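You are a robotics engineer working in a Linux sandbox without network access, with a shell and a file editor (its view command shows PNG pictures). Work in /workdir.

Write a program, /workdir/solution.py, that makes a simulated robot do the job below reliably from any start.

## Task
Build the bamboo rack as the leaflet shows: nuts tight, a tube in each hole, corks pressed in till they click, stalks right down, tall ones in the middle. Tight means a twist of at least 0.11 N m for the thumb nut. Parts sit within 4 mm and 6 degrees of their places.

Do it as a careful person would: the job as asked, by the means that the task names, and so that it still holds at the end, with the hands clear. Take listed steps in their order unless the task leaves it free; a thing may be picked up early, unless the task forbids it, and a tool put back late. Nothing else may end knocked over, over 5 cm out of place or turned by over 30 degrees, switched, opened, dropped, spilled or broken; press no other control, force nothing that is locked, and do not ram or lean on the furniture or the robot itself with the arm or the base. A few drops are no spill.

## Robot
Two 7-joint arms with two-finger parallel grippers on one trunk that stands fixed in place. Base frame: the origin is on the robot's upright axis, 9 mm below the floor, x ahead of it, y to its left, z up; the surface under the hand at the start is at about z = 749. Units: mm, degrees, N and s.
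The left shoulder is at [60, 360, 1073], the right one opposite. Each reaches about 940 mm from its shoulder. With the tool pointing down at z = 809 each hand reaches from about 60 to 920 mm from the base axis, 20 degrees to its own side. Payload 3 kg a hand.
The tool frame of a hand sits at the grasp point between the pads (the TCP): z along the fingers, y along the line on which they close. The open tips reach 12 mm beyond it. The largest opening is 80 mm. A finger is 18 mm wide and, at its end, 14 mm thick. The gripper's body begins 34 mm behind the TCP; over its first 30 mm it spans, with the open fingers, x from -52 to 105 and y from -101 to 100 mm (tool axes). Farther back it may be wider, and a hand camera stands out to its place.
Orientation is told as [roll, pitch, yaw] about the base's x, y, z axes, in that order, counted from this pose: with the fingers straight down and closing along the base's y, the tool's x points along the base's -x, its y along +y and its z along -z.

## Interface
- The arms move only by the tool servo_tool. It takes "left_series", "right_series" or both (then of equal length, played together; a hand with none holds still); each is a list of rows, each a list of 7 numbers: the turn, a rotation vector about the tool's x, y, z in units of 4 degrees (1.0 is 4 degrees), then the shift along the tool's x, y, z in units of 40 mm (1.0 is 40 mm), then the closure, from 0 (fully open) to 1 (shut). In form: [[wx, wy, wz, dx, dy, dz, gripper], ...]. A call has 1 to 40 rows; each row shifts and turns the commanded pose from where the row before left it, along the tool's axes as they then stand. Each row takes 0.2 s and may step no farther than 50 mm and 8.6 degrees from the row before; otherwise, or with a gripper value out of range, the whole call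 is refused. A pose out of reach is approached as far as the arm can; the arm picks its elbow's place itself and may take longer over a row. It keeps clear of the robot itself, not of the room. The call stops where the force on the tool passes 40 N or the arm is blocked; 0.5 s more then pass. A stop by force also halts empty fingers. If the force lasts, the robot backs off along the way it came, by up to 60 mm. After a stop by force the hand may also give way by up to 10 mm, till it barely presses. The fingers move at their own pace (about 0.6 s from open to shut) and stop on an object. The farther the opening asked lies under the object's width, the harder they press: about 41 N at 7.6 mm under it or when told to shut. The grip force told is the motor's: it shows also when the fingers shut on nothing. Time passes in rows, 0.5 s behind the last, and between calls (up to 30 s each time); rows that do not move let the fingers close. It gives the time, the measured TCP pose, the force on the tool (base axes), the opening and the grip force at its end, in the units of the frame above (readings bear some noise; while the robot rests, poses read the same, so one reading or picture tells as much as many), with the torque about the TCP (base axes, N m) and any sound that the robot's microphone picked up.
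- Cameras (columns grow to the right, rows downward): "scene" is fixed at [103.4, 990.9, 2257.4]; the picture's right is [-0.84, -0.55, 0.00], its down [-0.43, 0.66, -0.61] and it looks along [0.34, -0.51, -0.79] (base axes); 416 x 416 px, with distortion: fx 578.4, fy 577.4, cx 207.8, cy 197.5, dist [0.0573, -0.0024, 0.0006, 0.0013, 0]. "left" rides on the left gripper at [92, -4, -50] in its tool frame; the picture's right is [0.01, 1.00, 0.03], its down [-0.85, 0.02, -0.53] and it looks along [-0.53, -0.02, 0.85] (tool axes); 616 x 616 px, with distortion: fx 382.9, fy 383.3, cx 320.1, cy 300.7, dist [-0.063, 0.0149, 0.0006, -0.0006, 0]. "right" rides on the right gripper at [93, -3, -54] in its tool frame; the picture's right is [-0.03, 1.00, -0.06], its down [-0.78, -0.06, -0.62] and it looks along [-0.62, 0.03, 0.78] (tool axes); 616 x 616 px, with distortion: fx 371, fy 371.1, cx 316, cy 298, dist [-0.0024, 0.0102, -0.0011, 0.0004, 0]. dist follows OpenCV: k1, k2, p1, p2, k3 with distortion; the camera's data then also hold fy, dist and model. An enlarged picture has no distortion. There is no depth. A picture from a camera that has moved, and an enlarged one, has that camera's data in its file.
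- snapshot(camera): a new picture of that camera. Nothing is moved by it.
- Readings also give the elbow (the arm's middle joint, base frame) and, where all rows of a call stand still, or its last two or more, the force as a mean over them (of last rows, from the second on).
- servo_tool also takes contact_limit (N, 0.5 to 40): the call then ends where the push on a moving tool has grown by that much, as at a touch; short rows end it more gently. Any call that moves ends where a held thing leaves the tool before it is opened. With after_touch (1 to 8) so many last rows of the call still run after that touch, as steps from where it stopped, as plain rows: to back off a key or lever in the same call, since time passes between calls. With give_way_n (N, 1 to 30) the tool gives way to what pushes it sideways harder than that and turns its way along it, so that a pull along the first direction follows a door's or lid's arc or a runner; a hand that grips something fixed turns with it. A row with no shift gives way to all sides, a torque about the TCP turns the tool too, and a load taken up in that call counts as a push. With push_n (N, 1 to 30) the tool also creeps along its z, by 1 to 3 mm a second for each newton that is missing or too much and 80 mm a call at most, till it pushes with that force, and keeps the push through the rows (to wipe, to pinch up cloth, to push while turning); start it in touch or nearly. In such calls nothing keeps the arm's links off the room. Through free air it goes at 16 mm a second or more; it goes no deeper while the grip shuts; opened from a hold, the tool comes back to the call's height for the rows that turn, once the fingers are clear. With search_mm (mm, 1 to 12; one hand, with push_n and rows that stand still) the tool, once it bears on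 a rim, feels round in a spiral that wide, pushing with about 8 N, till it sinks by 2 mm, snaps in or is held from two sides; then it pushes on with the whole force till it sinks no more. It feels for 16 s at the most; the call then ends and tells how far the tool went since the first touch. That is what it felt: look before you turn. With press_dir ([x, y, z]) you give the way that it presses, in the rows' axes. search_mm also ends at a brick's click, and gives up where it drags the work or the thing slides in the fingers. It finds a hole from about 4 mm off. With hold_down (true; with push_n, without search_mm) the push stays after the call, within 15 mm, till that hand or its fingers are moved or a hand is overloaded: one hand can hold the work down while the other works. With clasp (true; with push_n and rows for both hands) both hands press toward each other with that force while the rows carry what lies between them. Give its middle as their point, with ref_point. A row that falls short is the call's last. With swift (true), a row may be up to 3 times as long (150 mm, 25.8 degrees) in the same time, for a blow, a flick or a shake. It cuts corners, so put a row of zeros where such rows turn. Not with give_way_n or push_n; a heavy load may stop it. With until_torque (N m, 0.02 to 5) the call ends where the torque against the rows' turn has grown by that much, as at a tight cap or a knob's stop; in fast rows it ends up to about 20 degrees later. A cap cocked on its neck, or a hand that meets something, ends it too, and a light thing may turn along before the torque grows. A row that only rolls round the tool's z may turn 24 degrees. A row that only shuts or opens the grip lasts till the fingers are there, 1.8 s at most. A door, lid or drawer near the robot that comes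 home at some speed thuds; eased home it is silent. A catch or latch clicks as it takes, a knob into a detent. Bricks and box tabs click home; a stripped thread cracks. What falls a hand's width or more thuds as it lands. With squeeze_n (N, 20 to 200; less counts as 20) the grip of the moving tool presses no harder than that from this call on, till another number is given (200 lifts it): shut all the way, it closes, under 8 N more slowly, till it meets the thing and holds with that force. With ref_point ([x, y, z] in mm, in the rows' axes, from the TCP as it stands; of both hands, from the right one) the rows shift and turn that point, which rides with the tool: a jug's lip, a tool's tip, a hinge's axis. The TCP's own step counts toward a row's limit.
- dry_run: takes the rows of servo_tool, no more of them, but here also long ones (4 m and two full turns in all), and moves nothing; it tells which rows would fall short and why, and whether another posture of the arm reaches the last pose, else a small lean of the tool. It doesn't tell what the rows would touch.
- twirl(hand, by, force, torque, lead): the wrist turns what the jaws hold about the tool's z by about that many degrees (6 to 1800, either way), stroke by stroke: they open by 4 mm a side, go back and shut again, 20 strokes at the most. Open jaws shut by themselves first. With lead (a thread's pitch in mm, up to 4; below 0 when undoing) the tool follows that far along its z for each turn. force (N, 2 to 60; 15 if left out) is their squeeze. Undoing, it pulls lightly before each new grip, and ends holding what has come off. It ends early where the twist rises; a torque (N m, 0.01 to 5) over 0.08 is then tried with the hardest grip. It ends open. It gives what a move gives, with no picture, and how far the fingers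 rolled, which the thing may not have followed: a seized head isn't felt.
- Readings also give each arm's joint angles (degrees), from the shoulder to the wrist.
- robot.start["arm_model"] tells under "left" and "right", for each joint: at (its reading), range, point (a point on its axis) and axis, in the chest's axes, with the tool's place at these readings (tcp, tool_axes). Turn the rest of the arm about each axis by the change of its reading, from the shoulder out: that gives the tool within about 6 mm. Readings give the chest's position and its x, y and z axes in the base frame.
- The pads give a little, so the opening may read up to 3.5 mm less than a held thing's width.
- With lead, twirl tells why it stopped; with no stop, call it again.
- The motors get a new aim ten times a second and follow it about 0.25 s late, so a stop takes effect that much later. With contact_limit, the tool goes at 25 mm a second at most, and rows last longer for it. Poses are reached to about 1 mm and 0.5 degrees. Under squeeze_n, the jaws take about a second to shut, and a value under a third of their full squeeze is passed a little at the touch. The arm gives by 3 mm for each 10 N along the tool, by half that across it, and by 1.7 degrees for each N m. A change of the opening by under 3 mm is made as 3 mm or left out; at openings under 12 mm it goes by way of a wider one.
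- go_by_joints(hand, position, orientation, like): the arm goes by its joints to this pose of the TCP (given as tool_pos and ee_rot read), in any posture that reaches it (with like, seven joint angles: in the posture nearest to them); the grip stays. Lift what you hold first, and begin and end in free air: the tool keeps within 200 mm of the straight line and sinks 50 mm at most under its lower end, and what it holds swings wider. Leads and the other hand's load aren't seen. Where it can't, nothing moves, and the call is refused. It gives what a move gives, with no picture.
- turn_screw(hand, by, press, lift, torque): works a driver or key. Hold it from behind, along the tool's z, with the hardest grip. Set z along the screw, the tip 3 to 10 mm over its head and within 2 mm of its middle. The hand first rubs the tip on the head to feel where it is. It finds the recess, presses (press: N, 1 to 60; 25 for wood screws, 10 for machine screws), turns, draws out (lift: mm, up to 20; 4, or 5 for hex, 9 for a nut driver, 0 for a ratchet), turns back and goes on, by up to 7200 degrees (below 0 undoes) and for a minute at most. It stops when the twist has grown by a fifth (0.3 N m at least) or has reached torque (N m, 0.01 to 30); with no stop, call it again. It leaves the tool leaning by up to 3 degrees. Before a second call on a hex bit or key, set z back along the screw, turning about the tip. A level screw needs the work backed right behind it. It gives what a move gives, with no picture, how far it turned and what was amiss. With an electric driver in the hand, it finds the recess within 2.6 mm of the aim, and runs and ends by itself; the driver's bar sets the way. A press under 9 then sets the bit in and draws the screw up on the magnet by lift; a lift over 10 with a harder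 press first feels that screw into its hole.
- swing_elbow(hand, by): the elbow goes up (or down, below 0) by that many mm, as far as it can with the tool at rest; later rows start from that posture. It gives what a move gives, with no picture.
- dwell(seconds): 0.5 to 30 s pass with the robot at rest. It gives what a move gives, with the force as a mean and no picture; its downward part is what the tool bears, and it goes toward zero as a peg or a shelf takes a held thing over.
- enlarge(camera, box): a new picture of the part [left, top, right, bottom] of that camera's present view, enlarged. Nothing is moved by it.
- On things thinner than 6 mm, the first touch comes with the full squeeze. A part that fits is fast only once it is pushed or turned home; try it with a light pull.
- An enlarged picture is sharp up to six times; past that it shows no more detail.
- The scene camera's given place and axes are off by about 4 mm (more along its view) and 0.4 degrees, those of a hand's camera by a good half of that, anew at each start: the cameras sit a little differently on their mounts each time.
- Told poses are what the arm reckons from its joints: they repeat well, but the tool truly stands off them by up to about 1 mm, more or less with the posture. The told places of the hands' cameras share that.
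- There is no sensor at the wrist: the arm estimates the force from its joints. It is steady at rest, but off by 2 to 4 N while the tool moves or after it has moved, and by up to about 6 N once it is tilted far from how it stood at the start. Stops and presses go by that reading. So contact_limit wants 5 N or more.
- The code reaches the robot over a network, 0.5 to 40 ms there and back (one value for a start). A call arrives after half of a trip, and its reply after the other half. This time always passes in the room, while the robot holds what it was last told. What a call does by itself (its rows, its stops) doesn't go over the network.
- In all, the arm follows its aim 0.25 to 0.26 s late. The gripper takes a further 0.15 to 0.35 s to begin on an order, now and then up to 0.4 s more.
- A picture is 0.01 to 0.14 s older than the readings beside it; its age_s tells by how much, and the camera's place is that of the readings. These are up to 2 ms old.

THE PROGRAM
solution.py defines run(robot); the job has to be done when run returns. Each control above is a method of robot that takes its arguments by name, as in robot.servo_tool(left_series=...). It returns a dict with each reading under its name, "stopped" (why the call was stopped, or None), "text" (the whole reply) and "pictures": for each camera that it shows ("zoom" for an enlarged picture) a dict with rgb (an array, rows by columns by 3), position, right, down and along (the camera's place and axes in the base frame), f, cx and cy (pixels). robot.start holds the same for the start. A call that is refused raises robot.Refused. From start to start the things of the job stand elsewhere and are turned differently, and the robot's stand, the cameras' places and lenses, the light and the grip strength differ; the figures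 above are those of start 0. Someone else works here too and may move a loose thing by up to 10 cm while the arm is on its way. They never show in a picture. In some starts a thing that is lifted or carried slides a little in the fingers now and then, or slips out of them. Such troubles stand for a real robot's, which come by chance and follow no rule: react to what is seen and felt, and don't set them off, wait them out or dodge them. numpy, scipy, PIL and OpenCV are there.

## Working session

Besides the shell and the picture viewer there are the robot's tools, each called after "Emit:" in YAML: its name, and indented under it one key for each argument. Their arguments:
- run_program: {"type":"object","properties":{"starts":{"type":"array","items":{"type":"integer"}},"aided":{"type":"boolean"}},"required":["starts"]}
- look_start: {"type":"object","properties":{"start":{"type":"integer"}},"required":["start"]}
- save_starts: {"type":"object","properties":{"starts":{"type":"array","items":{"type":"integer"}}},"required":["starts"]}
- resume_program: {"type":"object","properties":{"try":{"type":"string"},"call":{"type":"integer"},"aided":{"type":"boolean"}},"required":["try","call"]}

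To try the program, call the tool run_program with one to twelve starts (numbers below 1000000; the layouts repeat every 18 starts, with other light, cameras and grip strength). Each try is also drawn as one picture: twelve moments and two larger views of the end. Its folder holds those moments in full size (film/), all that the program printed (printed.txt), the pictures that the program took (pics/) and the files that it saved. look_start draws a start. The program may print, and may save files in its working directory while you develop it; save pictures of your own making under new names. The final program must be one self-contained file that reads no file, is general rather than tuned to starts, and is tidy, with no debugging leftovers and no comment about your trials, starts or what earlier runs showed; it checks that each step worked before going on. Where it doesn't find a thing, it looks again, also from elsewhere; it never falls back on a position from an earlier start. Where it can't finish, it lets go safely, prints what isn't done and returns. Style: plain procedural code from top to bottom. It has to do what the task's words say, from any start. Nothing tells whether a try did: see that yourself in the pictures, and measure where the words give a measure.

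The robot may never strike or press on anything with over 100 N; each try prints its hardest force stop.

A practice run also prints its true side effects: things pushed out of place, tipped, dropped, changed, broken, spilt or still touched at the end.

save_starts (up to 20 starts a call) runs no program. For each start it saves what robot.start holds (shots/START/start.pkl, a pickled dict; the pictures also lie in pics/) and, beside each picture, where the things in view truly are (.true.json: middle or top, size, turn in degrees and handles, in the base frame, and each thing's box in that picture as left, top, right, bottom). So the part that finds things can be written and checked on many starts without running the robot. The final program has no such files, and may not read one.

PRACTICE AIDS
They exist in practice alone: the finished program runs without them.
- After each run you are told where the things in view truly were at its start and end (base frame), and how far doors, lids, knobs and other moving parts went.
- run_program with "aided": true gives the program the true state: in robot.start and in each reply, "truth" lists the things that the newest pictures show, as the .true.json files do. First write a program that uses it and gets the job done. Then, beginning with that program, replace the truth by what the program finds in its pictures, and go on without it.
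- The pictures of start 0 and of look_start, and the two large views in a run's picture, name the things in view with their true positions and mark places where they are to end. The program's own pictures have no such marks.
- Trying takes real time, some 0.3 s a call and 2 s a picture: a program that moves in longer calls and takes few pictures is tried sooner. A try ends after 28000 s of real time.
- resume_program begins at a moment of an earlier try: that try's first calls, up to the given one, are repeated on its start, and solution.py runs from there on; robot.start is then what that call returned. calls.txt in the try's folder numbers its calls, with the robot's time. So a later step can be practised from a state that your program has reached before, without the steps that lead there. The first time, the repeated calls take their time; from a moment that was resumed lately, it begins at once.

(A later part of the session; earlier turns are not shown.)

```bash
cd /workdir/dev; wc -l src/*.py; cat src/10_head.py src/20_shapes.py src/30_arm.py
```

```text
   194 src/10_head.py
   127 src/20_shapes.py
   120 src/30_arm.py
   204 src/40_view.py
   313 src/50_find.py
   409 src/60_plan.py
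   296 src/70_moves.py
   390 src/80_steps.py
  2053 total
"""Builds the bamboo rack: sleeves, rail, thumb nuts, tubes, corks and stalks, in the leaflet's order.

The hand cameras calibrate themselves on a survey of the table. Things are found by matching
their outlines to the edges in several pictures. One hand carries a part while the other watches
it from the side, so that it is lined up with its seat before it goes in.

Lengths are in mm and angles in degrees. A pose is a 4 x 4 matrix in the base frame.
"""
from collections import Counter
from contextlib import suppress
from functools import cache
from itertools import combinations, islice, permutations, product
from math import hypot
from types import SimpleNamespace as Record

import cv2
import numpy as np
from scipy.spatial import cKDTree
from scipy.spatial.distance import cdist
from scipy.spatial.transform import Rotation

HANDS = ("left", "right")
OTHER = {"left": "right", "right": "left"}
SIDE = {"left": 1, "right": -1}
X_AXIS, Y_AXIS, UP = np.eye(3)

# The kit at its nominal size. The origin of a thing is the middle of its foot.
HOLES = (-75, -25, 25, 75)
RODS = (-112.5, 112.5)
BASE_TOP, POCKET_FLOOR, RAIL_FOOT, RAIL_TOP, ROD_TOP = 21.0, 12.0, 69.0, 77.5, 89.6
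TUBE_LENGTH, TUBE_FLOOR, CORK_PLUG, CORK_LENGTH = 96.2, 4.4, 8.8, 20.0
TUBE_TOP = POCKET_FLOOR + TUBE_LENGTH
MAT = 7.6
STEM = {"short stalk": 133.5, "tall stalk": 167.0}
LEAVES = 41.0
# Colours as weights of the logarithms of red, green and blue, and how strongly things show them.
GREEN, BRASS = (-0.78, 1, -0.22), (0.5, 0.5, -1)
STALK_TINT, TUBE_TINT, BRASS_TINT = 0.18, 0.07, 0.15
HOLDER = {"tube": "tube holder", "short stalk": "stalk holder", "tall stalk": "stalk holder"}

# Solids as (is round, middle x, middle y, half x, half y, lowest z, highest z).
SOLIDS = {
    "base": [(False, 0, 0, 130, 41, 1.5, BASE_TOP)] + [(True, x, 0, 2.87, 2.87, BASE_TOP, ROD_TOP - 1) for x in RODS],
    "rail": [(False, 0, 0, 124.15, 21.15, 0, 8.5)],
    "sleeve": [(True, 0, 0, 6.7, 6.7, 0.4, 47.6)],
    "nut": [(True, 0, 0, 10.15, 10.15, 4.2, 12.3), (True, 0, 0, 6.05, 6.05, 0.3, 4.2)],
    "tube": [(True, 0, 0, 13.45, 13.45, 1.5, TUBE_LENGTH)],
    "cork": [(True, 0, 0, 14.4, 14.4, CORK_PLUG, 19.5), (True, 0, 0, 10.1, 10.1, 1.0, CORK_PLUG)],
    "short stalk": [(True, 0, 0, 5.55, 5.55, 0.3, STEM["short stalk"])],
    "tall stalk": [(True, 0, 0, 5.55, 5.55, 0.3, STEM["tall stalk"])],
    "stalk holder": [(True, 0, 0, 11.25, 11.25, 0, 38.5)],
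    "tube holder": [(True, 0, 0, 19.3, 19.3, 0, 14)],
    "mat": [(False, 0, 0, 123, 128.5, 0, MAT)],
    "rests": [(False, x, -18, 5.5, 20, 0, 17.5) for x in (-50, 50)] + [(True, x, -90, 6, 6, 0, 24.5) for x in (-34, 34)],
    "hole": [],
}
# Further circles that show on a thing, as (middle x, z, radius).
CIRCLES = {
    "base": [(x, BASE_TOP, 14.6) for x in HOLES],
    "rail": [(x, 8.5, 14.3) for x in HOLES] + [(x, 8.5, 3.65) for x in RODS],
    "sleeve": [(0, 0.2, 3.6), (0, 47.8, 3.6)],
    "nut": [(0, 0.2, 3.1), (0, 12.4, 3.1)],
    "tube": [(0, TUBE_LENGTH, 10.8)],
    "cork": [(0, 0, 6.4), (0, CORK_LENGTH, 8.1)],
    "short stalk": [(0, 22 + 33.3 * k, 5.9) for k in range(4)],
    "tall stalk": [(0, 22 + 33.3 * k, 5.9) for k in range(5)],
    "stalk holder": [(0, 38.5, 6.3)],
    "tube holder": [(0, 14, 14)],
    "hole": [(0, 0, 14.5)],
}

# The leaflet's steps as (kind, x and z of its foot on the base).
STEPS = ([("sleeve", x, BASE_TOP) for x in RODS] + [("rail", 0, RAIL_FOOT)] + [("nut", x, RAIL_TOP) for x in RODS]
         + [("tube", x, POCKET_FLOOR) for x in HOLES] + [("cork", x, TUBE_TOP - CORK_PLUG) for x in HOLES]
         + [("tall stalk" if abs(x) < 50 else "short stalk", x, POCKET_FLOOR + TUBE_FLOOR) for x in (-75, 75, -25, 25)])
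# The height at which the foot of a part meets the rack.
ENTRY = {"sleeve": ROD_TOP, "rail": ROD_TOP, "nut": ROD_TOP, "tube": RAIL_TOP, "cork": TUBE_TOP,
         **dict.fromkeys(STEM, TUBE_TOP - CORK_PLUG + CORK_LENGTH)}
HOVER = 12.0
# How far above its place a part comes to rest until it is screwed down or pressed in.
PROUD = {"nut": 5.8, "cork": 2.0}
# The thread's pitch, and the twist (N m) that must be felt: the 0.11 that is asked and a margin for the reading's error.
PITCH, TWIST = 1.0, 0.15
# The way of a cork into its tube, as (tilt, shift toward the low side, shift across, depth of the low side).
DIP = ((14, -2.6, 0, -1), (14, -2.6, 0, 3.5), (14, 0, 0, 4), (14, 0.4, 1.5, 4.5), (14, 0.4, 1.5, 4.5), (14, 0.7, -1.5, 5),
       (14, 0.7, -1.5, 5), (14, 1, 1.5, 5.4), (14, 1, 1.5, 5.4), (12, 1.4, -1, 5.7), (5, 1.8, 0, 5.8), (0, 0.3, 0, 5.8))
# The part that takes another in, where that is not the base.
HOST = {"tube": "rail", "cork": "tube", **dict.fromkeys(STEM, "cork")}

# The pads' middle lies this far ahead of the TCP; long parts are held at these heights, the best first.
PAD_AHEAD, PAD_HALF = 3.2, 8.8
GRIP_HEIGHTS = {"sleeve": (39, 24), "tube": (84, 48, 22, 12), "short stalk": (119, 85, 45), "tall stalk": (122, 152, 137, 90, 50)}
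# Places, as (back along the tool, up), that a hand passes on its way to and from a grip.
APPROACH = 55
SWEEP = ((0, 0), (0, 12), (12, 0), (0, 26), (26, 0), (0, 42), (42, 0), (0, 60), (0, 85), (APPROACH, 0), (APPROACH, 35), (APPROACH, 70))
# Views of each half of the table as (outward shift of the aim, outward azimuth, elevation, distance).
SURVEY = ((-290, 0, 58, 400), (-200, -20, 82, 400), (0, 60, 55, 420), (0, 0, 52, 430), (50, 0, 85, 400), (0, -85, 58, 410))

# So many tries are made with one grip; after so many moves that bring the job no further, the program gives up.
TRIES, PATIENCE = 4, 18

# What the program knows at present; run() fills it.
now = Record()


class Setback(Exception):
    """A step did not work out."""


# ---------------------------------------------------------------- poses

def unit(v):
    return v / np.maximum(np.linalg.norm(v, axis=-1, keepdims=True), 1e-9)


def turn(axis, degrees):
    return Rotation.from_rotvec(unit(np.asarray(axis, float)) * np.radians(degrees)).as_matrix()


def turn_onto(a, b):
    """The least rotation that takes direction a to direction b."""
    axis = np.cross(a, b)
    if np.linalg.norm(axis) < 1e-9:
        axis = np.cross(a, X_AXIS if abs(a[0]) < 0.9 else Y_AXIS)
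    return turn(axis, angle_between(a, b))


def angle_between(a, b):
    return np.degrees(np.arctan2(np.linalg.norm(np.cross(a, b)), np.dot(a, b)))


def heading(v):
    return np.degrees(np.arctan2(v[1], v[0]))


def pose_of(position, axes=np.eye(3)):
    pose = np.eye(4)
    pose[:3, :3], pose[:3, 3] = axes, position
    return pose


def shifted(pose, by):
    return pose_of(pose[:3, 3] + by, pose[:3, :3])


def at_height(pose, z):
    return pose_of([*pose[:2, 3], z], pose[:3, :3])


def inverse(pose):
    return pose_of(-pose[:3, 3] @ pose[:3, :3], pose[:3, :3].T)


def to_world(pose, points):
    return np.asarray(points) @ pose[:3, :3].T + pose[:3, 3]


def to_local(pose, points):
    return (np.asarray(points) - pose[:3, 3]) @ pose[:3, :3]


def tool_axes(roll=0.0, pitch=0.0, yaw=0.0):
    return Rotation.from_euler("xyz", [roll, pitch, yaw], degrees=True).as_matrix() @ np.diag([-1.0, 1.0, -1.0])


def orientation_of(pose):
    """Roll, pitch and yaw of a tool's pose."""
    axes = pose[:3, :3] @ tool_axes()
    yaw = heading(axes[:, 0])
    axes = turn(UP, -yaw) @ axes
    return np.array([heading([axes[1, 1], -axes[1, 2]]), heading([axes[0, 0], -axes[2, 0]]), yaw]).tolist()


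def difference(pose, goal):
    """Shift and rotation vector (radians) that lead from one pose to another."""
    return np.r_[goal[:3, 3] - pose[:3, 3], Rotation.from_matrix(goal[:3, :3] @ pose[:3, :3].T).as_rotvec()]


def advanced(pose, step):
    return pose_of(pose[:3, 3] + step[:3], Rotation.from_rotvec(step[3:]).as_matrix() @ pose[:3, :3])


def tilt(pose):
    return angle_between(pose[:3, 2], UP)


def grid(*ranges):
    return np.stack(np.meshgrid(*ranges, indexing="ij"), -1).reshape(-1, len(ranges)).astype(float)


def span(reach, step):
    return np.arange(-int(reach / step), int(reach / step) + 1) * step


# ---------------------------------------------------------------- shapes

def make_body(kind, pose, solids, circles=(), score=0.0):
    """A rigid body. Its ball, given by the height of its middle and its radius, holds all its solids."""
    middle = (min([s[5] for s in solids], default=0) + max([s[6] for s in solids], default=0)) / 2
    radius = max([hypot(abs(x) + half_x, abs(y) + half_y, max(middle - low, high - middle))
                  for _, x, y, half_x, half_y, low, high in solids], default=0)
    return Record(kind=kind, pose=pose, solids=solids, circles=circles, score=score, ball=(middle, radius))


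def thing(kind, pose, score=0.0):
    solids = [(s[0], *(now.scale * np.array(s[1:]))) for s in SOLIDS[kind]]
    return make_body(kind, pose, solids, now.scale * np.array(CIRCLES.get(kind, [])), score)


def with_leaves(body):
    if body.kind not in STEM:
        return body
    stem = body.solids[0][6]
    return make_body(body.kind, body.pose, body.solids + [(True, 0, 0, 9, 9, stem, stem + 14),
                                                          (True, 0, 0, 16, 16, stem + 14, length_of(body.kind))])


def placed(body, pose):
    return Record(**{**vars(body), "pose": pose})


def length_of(kind):
    return now.scale * (STEM[kind] + LEAVES if kind in STEM else max([s[6] for s in SOLIDS[kind]], default=0))


def middle_of(body):
    return to_world(body.pose, UP * length_of(body.kind) / 2)


def gripper(pose, opening):
    """A hand as solids: pads, finger shanks, body, side box, camera, bracket and wrist."""
    fingers = [(False, 0, side * (opening / 2 + y), half_x, half_y, low, high)
               for y, half_x, half_y, low, high in ((6.7, 8.8, 6.7, -5.6, 12.0), (11, 9.5, 8, -14, -5.6),
                                                    (16.5, 10.5, 8.5, -34, -14)) for side in (-1, 1)]
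    body = [(False, 0, 0, 21, 103, -130, -34), (False, -40, 0, 13, 17, -86, -43), (False, 93, 0, 24, 22, -90, -42),
            (False, 52, 0, 30, 17, -104, -68), (True, 0, 0, 46, 46, -305, -95), (False, 0, 62, 30, 30, -162, -120)]
    return make_body("hand", pose, fingers + body)


def surface(solids, spacing):
    points = []
    for is_round, x, y, half_x, half_y, low, high in solids:
        half = np.array([half_x, half_y, (high - low) / 2])
        cube = grid(*[np.linspace(-1, 1, int(2 * size / spacing) + 2) for size in half])
        cube = cube[abs(cube).max(1) == 1]
        if is_round:
            cube[:, :2] = unit(cube[:, :2]) * abs(cube[:, :2]).max(1, keepdims=True)
        points.append(cube * half + [x, y, (low + high) / 2])
    return np.vstack(points)


def distance_to(body, points):
    """How far points lie outside a body (below zero: inside it)."""
    local = to_local(body.pose, points)
    nearest = np.full(len(local), np.inf)
    for is_round, x, y, half_x, half_y, low, high in body.solids:
        dx, dy = abs(local[:, 0] - x), abs(local[:, 1] - y)
        dx, dy = (np.hypot(dx, dy) - half_x, -np.inf) if is_round else (dx - half_x, dy - half_y)
        dz = np.maximum(low - local[:, 2], local[:, 2] - high)
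        outside = np.sqrt(np.maximum(dx, 0) ** 2 + np.maximum(dy, 0) ** 2 + np.maximum(dz, 0) ** 2)
        nearest = np.minimum(nearest, outside + np.minimum(np.maximum(np.maximum(dx, dy), dz), 0))
    return nearest


def hidden(points, eye, bodies):
    """Which points cannot be seen from the eye because one of the bodies is in the way."""
    blocked = np.zeros(len(points), bool)
    sight = unit(points - eye)
    for body in bodies:
        toward = body.pose[:3, 3] + body.ball[0] * body.pose[:3, 2] - eye
        near = np.flatnonzero((sight @ toward) ** 2 > toward @ toward - body.ball[1] ** 2)
        if not len(near):
            continue
        grow = 0.6 if body.kind == "hand" else -0.12
        start = to_local(body.pose, eye)
        ray = to_local(body.pose, points[near]) - start + 1e-9
        for is_round, x, y, half_x, half_y, low, high in body.solids:
            origin = start - [x, y, (low + high) / 2]
            half = np.array([half_x, half_y, (high - low) / 2]) + grow
            enter, leave = -origin / ray - half / abs(ray), -origin / ray + half / abs(ray)
            if is_round:
                a, b = (ray[:, :2] ** 2).sum(1), ray[:, :2] @ origin[:2]
                root = b * b - a * (origin[:2] @ origin[:2] - half[0] ** 2)
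                root = np.sign(root) * np.sqrt(abs(root))
                enter[:, 0], leave[:, 0] = (-b - root) / a, (-b + root) / a
            blocked[near] |= (0 < enter.max(1)) & (enter.max(1) < np.minimum(leave.min(1), 1))
    return blocked


def line_edge(a, b, spacing):
    a, b = np.array(a, float), np.array(b, float)
    count = int(max(2, np.linalg.norm(b - a) / spacing))
    return np.c_[a + (np.arange(count)[:, None] + 0.5) / count * (b - a), np.tile(unit(b - a), (count, 1))]


def circle_edge(x, y, z, radius, spacing):
    a = np.linspace(0, 2 * np.pi, int(max(8, 2 * np.pi * radius / spacing)), endpoint=False)
    return np.c_[x + radius * np.cos(a), y + radius * np.sin(a), z + 0 * a, -np.sin(a), np.cos(a), 0 * a]


def outline(body, eye, spacing):
    """Points and tangents of the edges that a body shows to the eye."""
    seen_from = to_local(body.pose, eye)
    edges = [circle_edge(x, 0, z, radius, spacing) for x, z, radius in body.circles]
    for is_round, x, y, half_x, half_y, low, high in body.solids:
        if is_round:
            edges += [circle_edge(x, y, z, half_x, spacing) for z in (low, high)]
            dx, dy = seen_from[0] - x, seen_from[1] - y
            aside = np.arccos(min(1.0, half_x / max(np.hypot(dx, dy), 1e-6)))
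            corners = [(x + half_x * np.cos(a), y + half_x * np.sin(a))
                       for a in np.arctan2(dy, dx) + np.array([-aside, aside]) if aside > 0]
        else:
            corners = [(x + i * half_x, y + j * half_y) for i, j in ((-1, -1), (-1, 1), (1, 1), (1, -1))]
            edges += [line_edge((*corners[i - 1], z), (*corners[i], z), spacing) for i in range(4) for z in (low, high)]
        edges += [line_edge((*corner, low), (*corner, high), spacing) for corner in corners]
    edges = np.vstack(edges)
    points, tangents = to_world(body.pose, edges[:, :3]), edges[:, 3:] @ body.pose[:3, :3].T
    keep = ~hidden(points, eye, [body]) & (abs((unit(points - eye) * tangents).sum(1)) < 0.96)
    return points[keep], tangents[keep]


# ---------------------------------------------------------------- arms

def call(control, **arguments):
    reply = getattr(now.robot, control)(**arguments)
    now.read.update(reply)
    sounds = " ".join(line for line in reply["text"].splitlines() if line.startswith("heard"))
    now.clicked = (now.clicked or "snap" in sounds or "click" in sounds) and "pop" not in sounds
    if "hand" in arguments:
        now.aim[arguments["hand"]] = tool(arguments["hand"])
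    return reply


def tool(hand):
    return pose_of(now.read[hand + "_tool_pos"], tool_axes(*now.read[hand + "_ee_rot"]))


def opening(hand):
    return now.read[hand + "_grip_width"]


def joints(hand):
    return np.array(now.read[hand + "_joint angles"], float)


def shoulder(hand):
    return to_world(now.chest, now.arms[hand]["point"][0])


def backed(pose, by):
    return shifted(pose, -by * pose[:3, 2])


def kinematics(hand, angles):
    """For rows of joint angles: the tool's poses, and a point on and the direction of each joint's axis."""
    model = now.arms[hand]
    pose, points, axes = np.tile(now.chest, (len(angles), 1, 1)), [], []
    for point, axis, change in zip(np.array(model["point"]), unit(np.array(model["axis"])), (angles - model["at"]).T):
        points.append(pose[:, :3, :3] @ point + pose[:, :3, 3])
        axes.append(pose[:, :3, :3] @ axis)
        step = np.tile(np.eye(4), (len(angles), 1, 1))
        step[:, :3, :3] = Rotation.from_rotvec(np.radians(change)[:, None] * axis).as_matrix()
        step[:, :3, 3] = point - step[:, :3, :3] @ point
        pose = pose @ step
    return pose @ pose_of(model["tcp"], np.transpose(model["tool_axes"])), np.stack(points, 1), np.stack(axes, 1)


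def solve(hand, goals, guess):
    """Joint angles, elbow up, for tool poses; and how awkward each is, which is infinite where it is out of reach."""
    low, high = np.transpose(now.arms[hand]["range"])
    angles = guess + np.zeros((len(goals), 7))
    for step in range(22):
        poses, points, axes = kinematics(hand, angles)
        twist = Rotation.from_matrix(goals[:, :3, :3] @ poses[:, :3, :3].transpose(0, 2, 1))
        error = np.c_[(goals[:, :3, 3] - poses[:, :3, 3]) / 300, twist.as_rotvec()]
        if step == 0:
            angles[:, 6] += 2 * np.degrees(np.arctan2((twist.as_quat()[:, :3] * axes[:, 6]).sum(1), twist.as_quat()[:, 3]))
        else:
            slope = np.concatenate([np.cross(axes, poses[:, None, :3, 3] - points) / 300, axes], 2)
            ease = -np.radians(angles) * [0, 0, 0.8, 0, 0.1, 0, 0] * (step < 16)
            wanted = error - np.einsum("nj,nji->ni", ease, slope)
            change = ease + (slope @ np.linalg.solve(slope.transpose(0, 2, 1) @ slope + 0.002 * np.eye(6), wanted[..., None]))[..., 0]
            angles += np.degrees(change) / np.maximum(1, abs(change).max(1, keepdims=True) / 0.5)
        angles[:, 6] = (angles[:, 6] - (low[6] + high[6]) / 2 + 180) % 360 + (low[6] + high[6]) / 2 - 180
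        angles[:, :6] = np.clip(angles[:, :6], np.maximum(low[:6] + 6, [-180, -180, -180, 33, -180, -180]), high[:6] - 6)
    room = np.minimum(angles - low, high - angles)
    awkward = (np.maximum(0, 1 - room / [30, 30, 30, 50, 70, 40, 45]) ** 2).sum(1) * 4 + np.maximum(0, 1 - angles[:, 3] / 55) * 3
    return angles, np.where((abs(error).max(1) < 0.003) & (room[:, 6] > 15), awkward, np.inf)


def postures(hand, goals):
    """As solve, with the forearm rolled over where that is the only way."""
    goals = np.reshape(goals, (-1, 4, 4))
    angles, awkward = np.zeros((len(goals), 7)), np.full(len(goals), np.inf)
    wrists = goals[:, :3, 3] - 207 * goals[:, :3, 2] - shoulder(hand)
    near = np.linalg.norm(wrists, axis=1) < 800
    swivel = np.outer(heading(wrists.T), np.eye(7)[0]) * now.arms[hand]["axis"][0][2]
    for forearm_roll, steepest in ((0, -1.1), (110, -0.8), (-110, -0.8)):
        chosen = near & np.isinf(awkward) & (goals[:, 2, 2] > steepest) & (goals[:, 2, 2] < 0.1)
        if chosen.any():
            angles[chosen], awkward[chosen] = solve(hand, goals[chosen], swivel[chosen] + [0, 25, 0, 90, forearm_roll, 65, 0])
    return angles, awkward


def follow(hand, poses, width=None, pace=44, rest=1, **options):
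    """Moves the tool straight from pose to pose, pace mm a row; tells whether it went all the way.

    Rows count from the pose that the arm aims at. The tool always sticks a little off that,
    so its readings correct the reckoned aim only in part.
    """
    if width is not None:
        now.closure[hand] = float(np.clip(1 - width / 80, 0, 1))
    rows, start, aim = [], tool(hand), now.aim[hand]
    for goal in poses:
        step = difference(aim, goal)
        count = int(max(np.linalg.norm(step[:3]), 300 * np.linalg.norm(step[3:])) / pace) + 1
        for _ in range(count):
            shift, twist = step.reshape(2, 3) @ aim[:3, :3] / count
            rows.append([*np.degrees(twist) / 4, *shift / 40, now.closure[hand]])
            aim = advanced(aim, step / count)
    rows, now.aim[hand] = np.array(rows + [[0] * 6 + [now.closure[hand]]] * rest).tolist(), aim
    for first in range(0, len(rows), 40):
        if call("servo_tool", **{hand + "_series": rows[first:first + 40]}, **options)["stopped"]:
            now.aim[hand] = tool(hand)
            return False
    if np.linalg.norm(now.read[hand + "_contact_force"]) < 2.5 or miss(hand, start) > 25 and not options:
        trust = min(0.25 + miss(hand, start) / 500, 0.8) if miss(hand, aim) < 3 else 1
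        now.aim[hand] = advanced(aim, trust * difference(aim, tool(hand)))
    return True


def miss(hand, goal):
    """How far the tool is from a pose; a degree counts as a millimetre."""
    step = difference(tool(hand), goal)
    return max(np.linalg.norm(step[:3]), np.degrees(np.linalg.norm(step[3:])))


def set_jaws(hand, width, **options):
    follow(hand, [], width, rest=2, **options)
```

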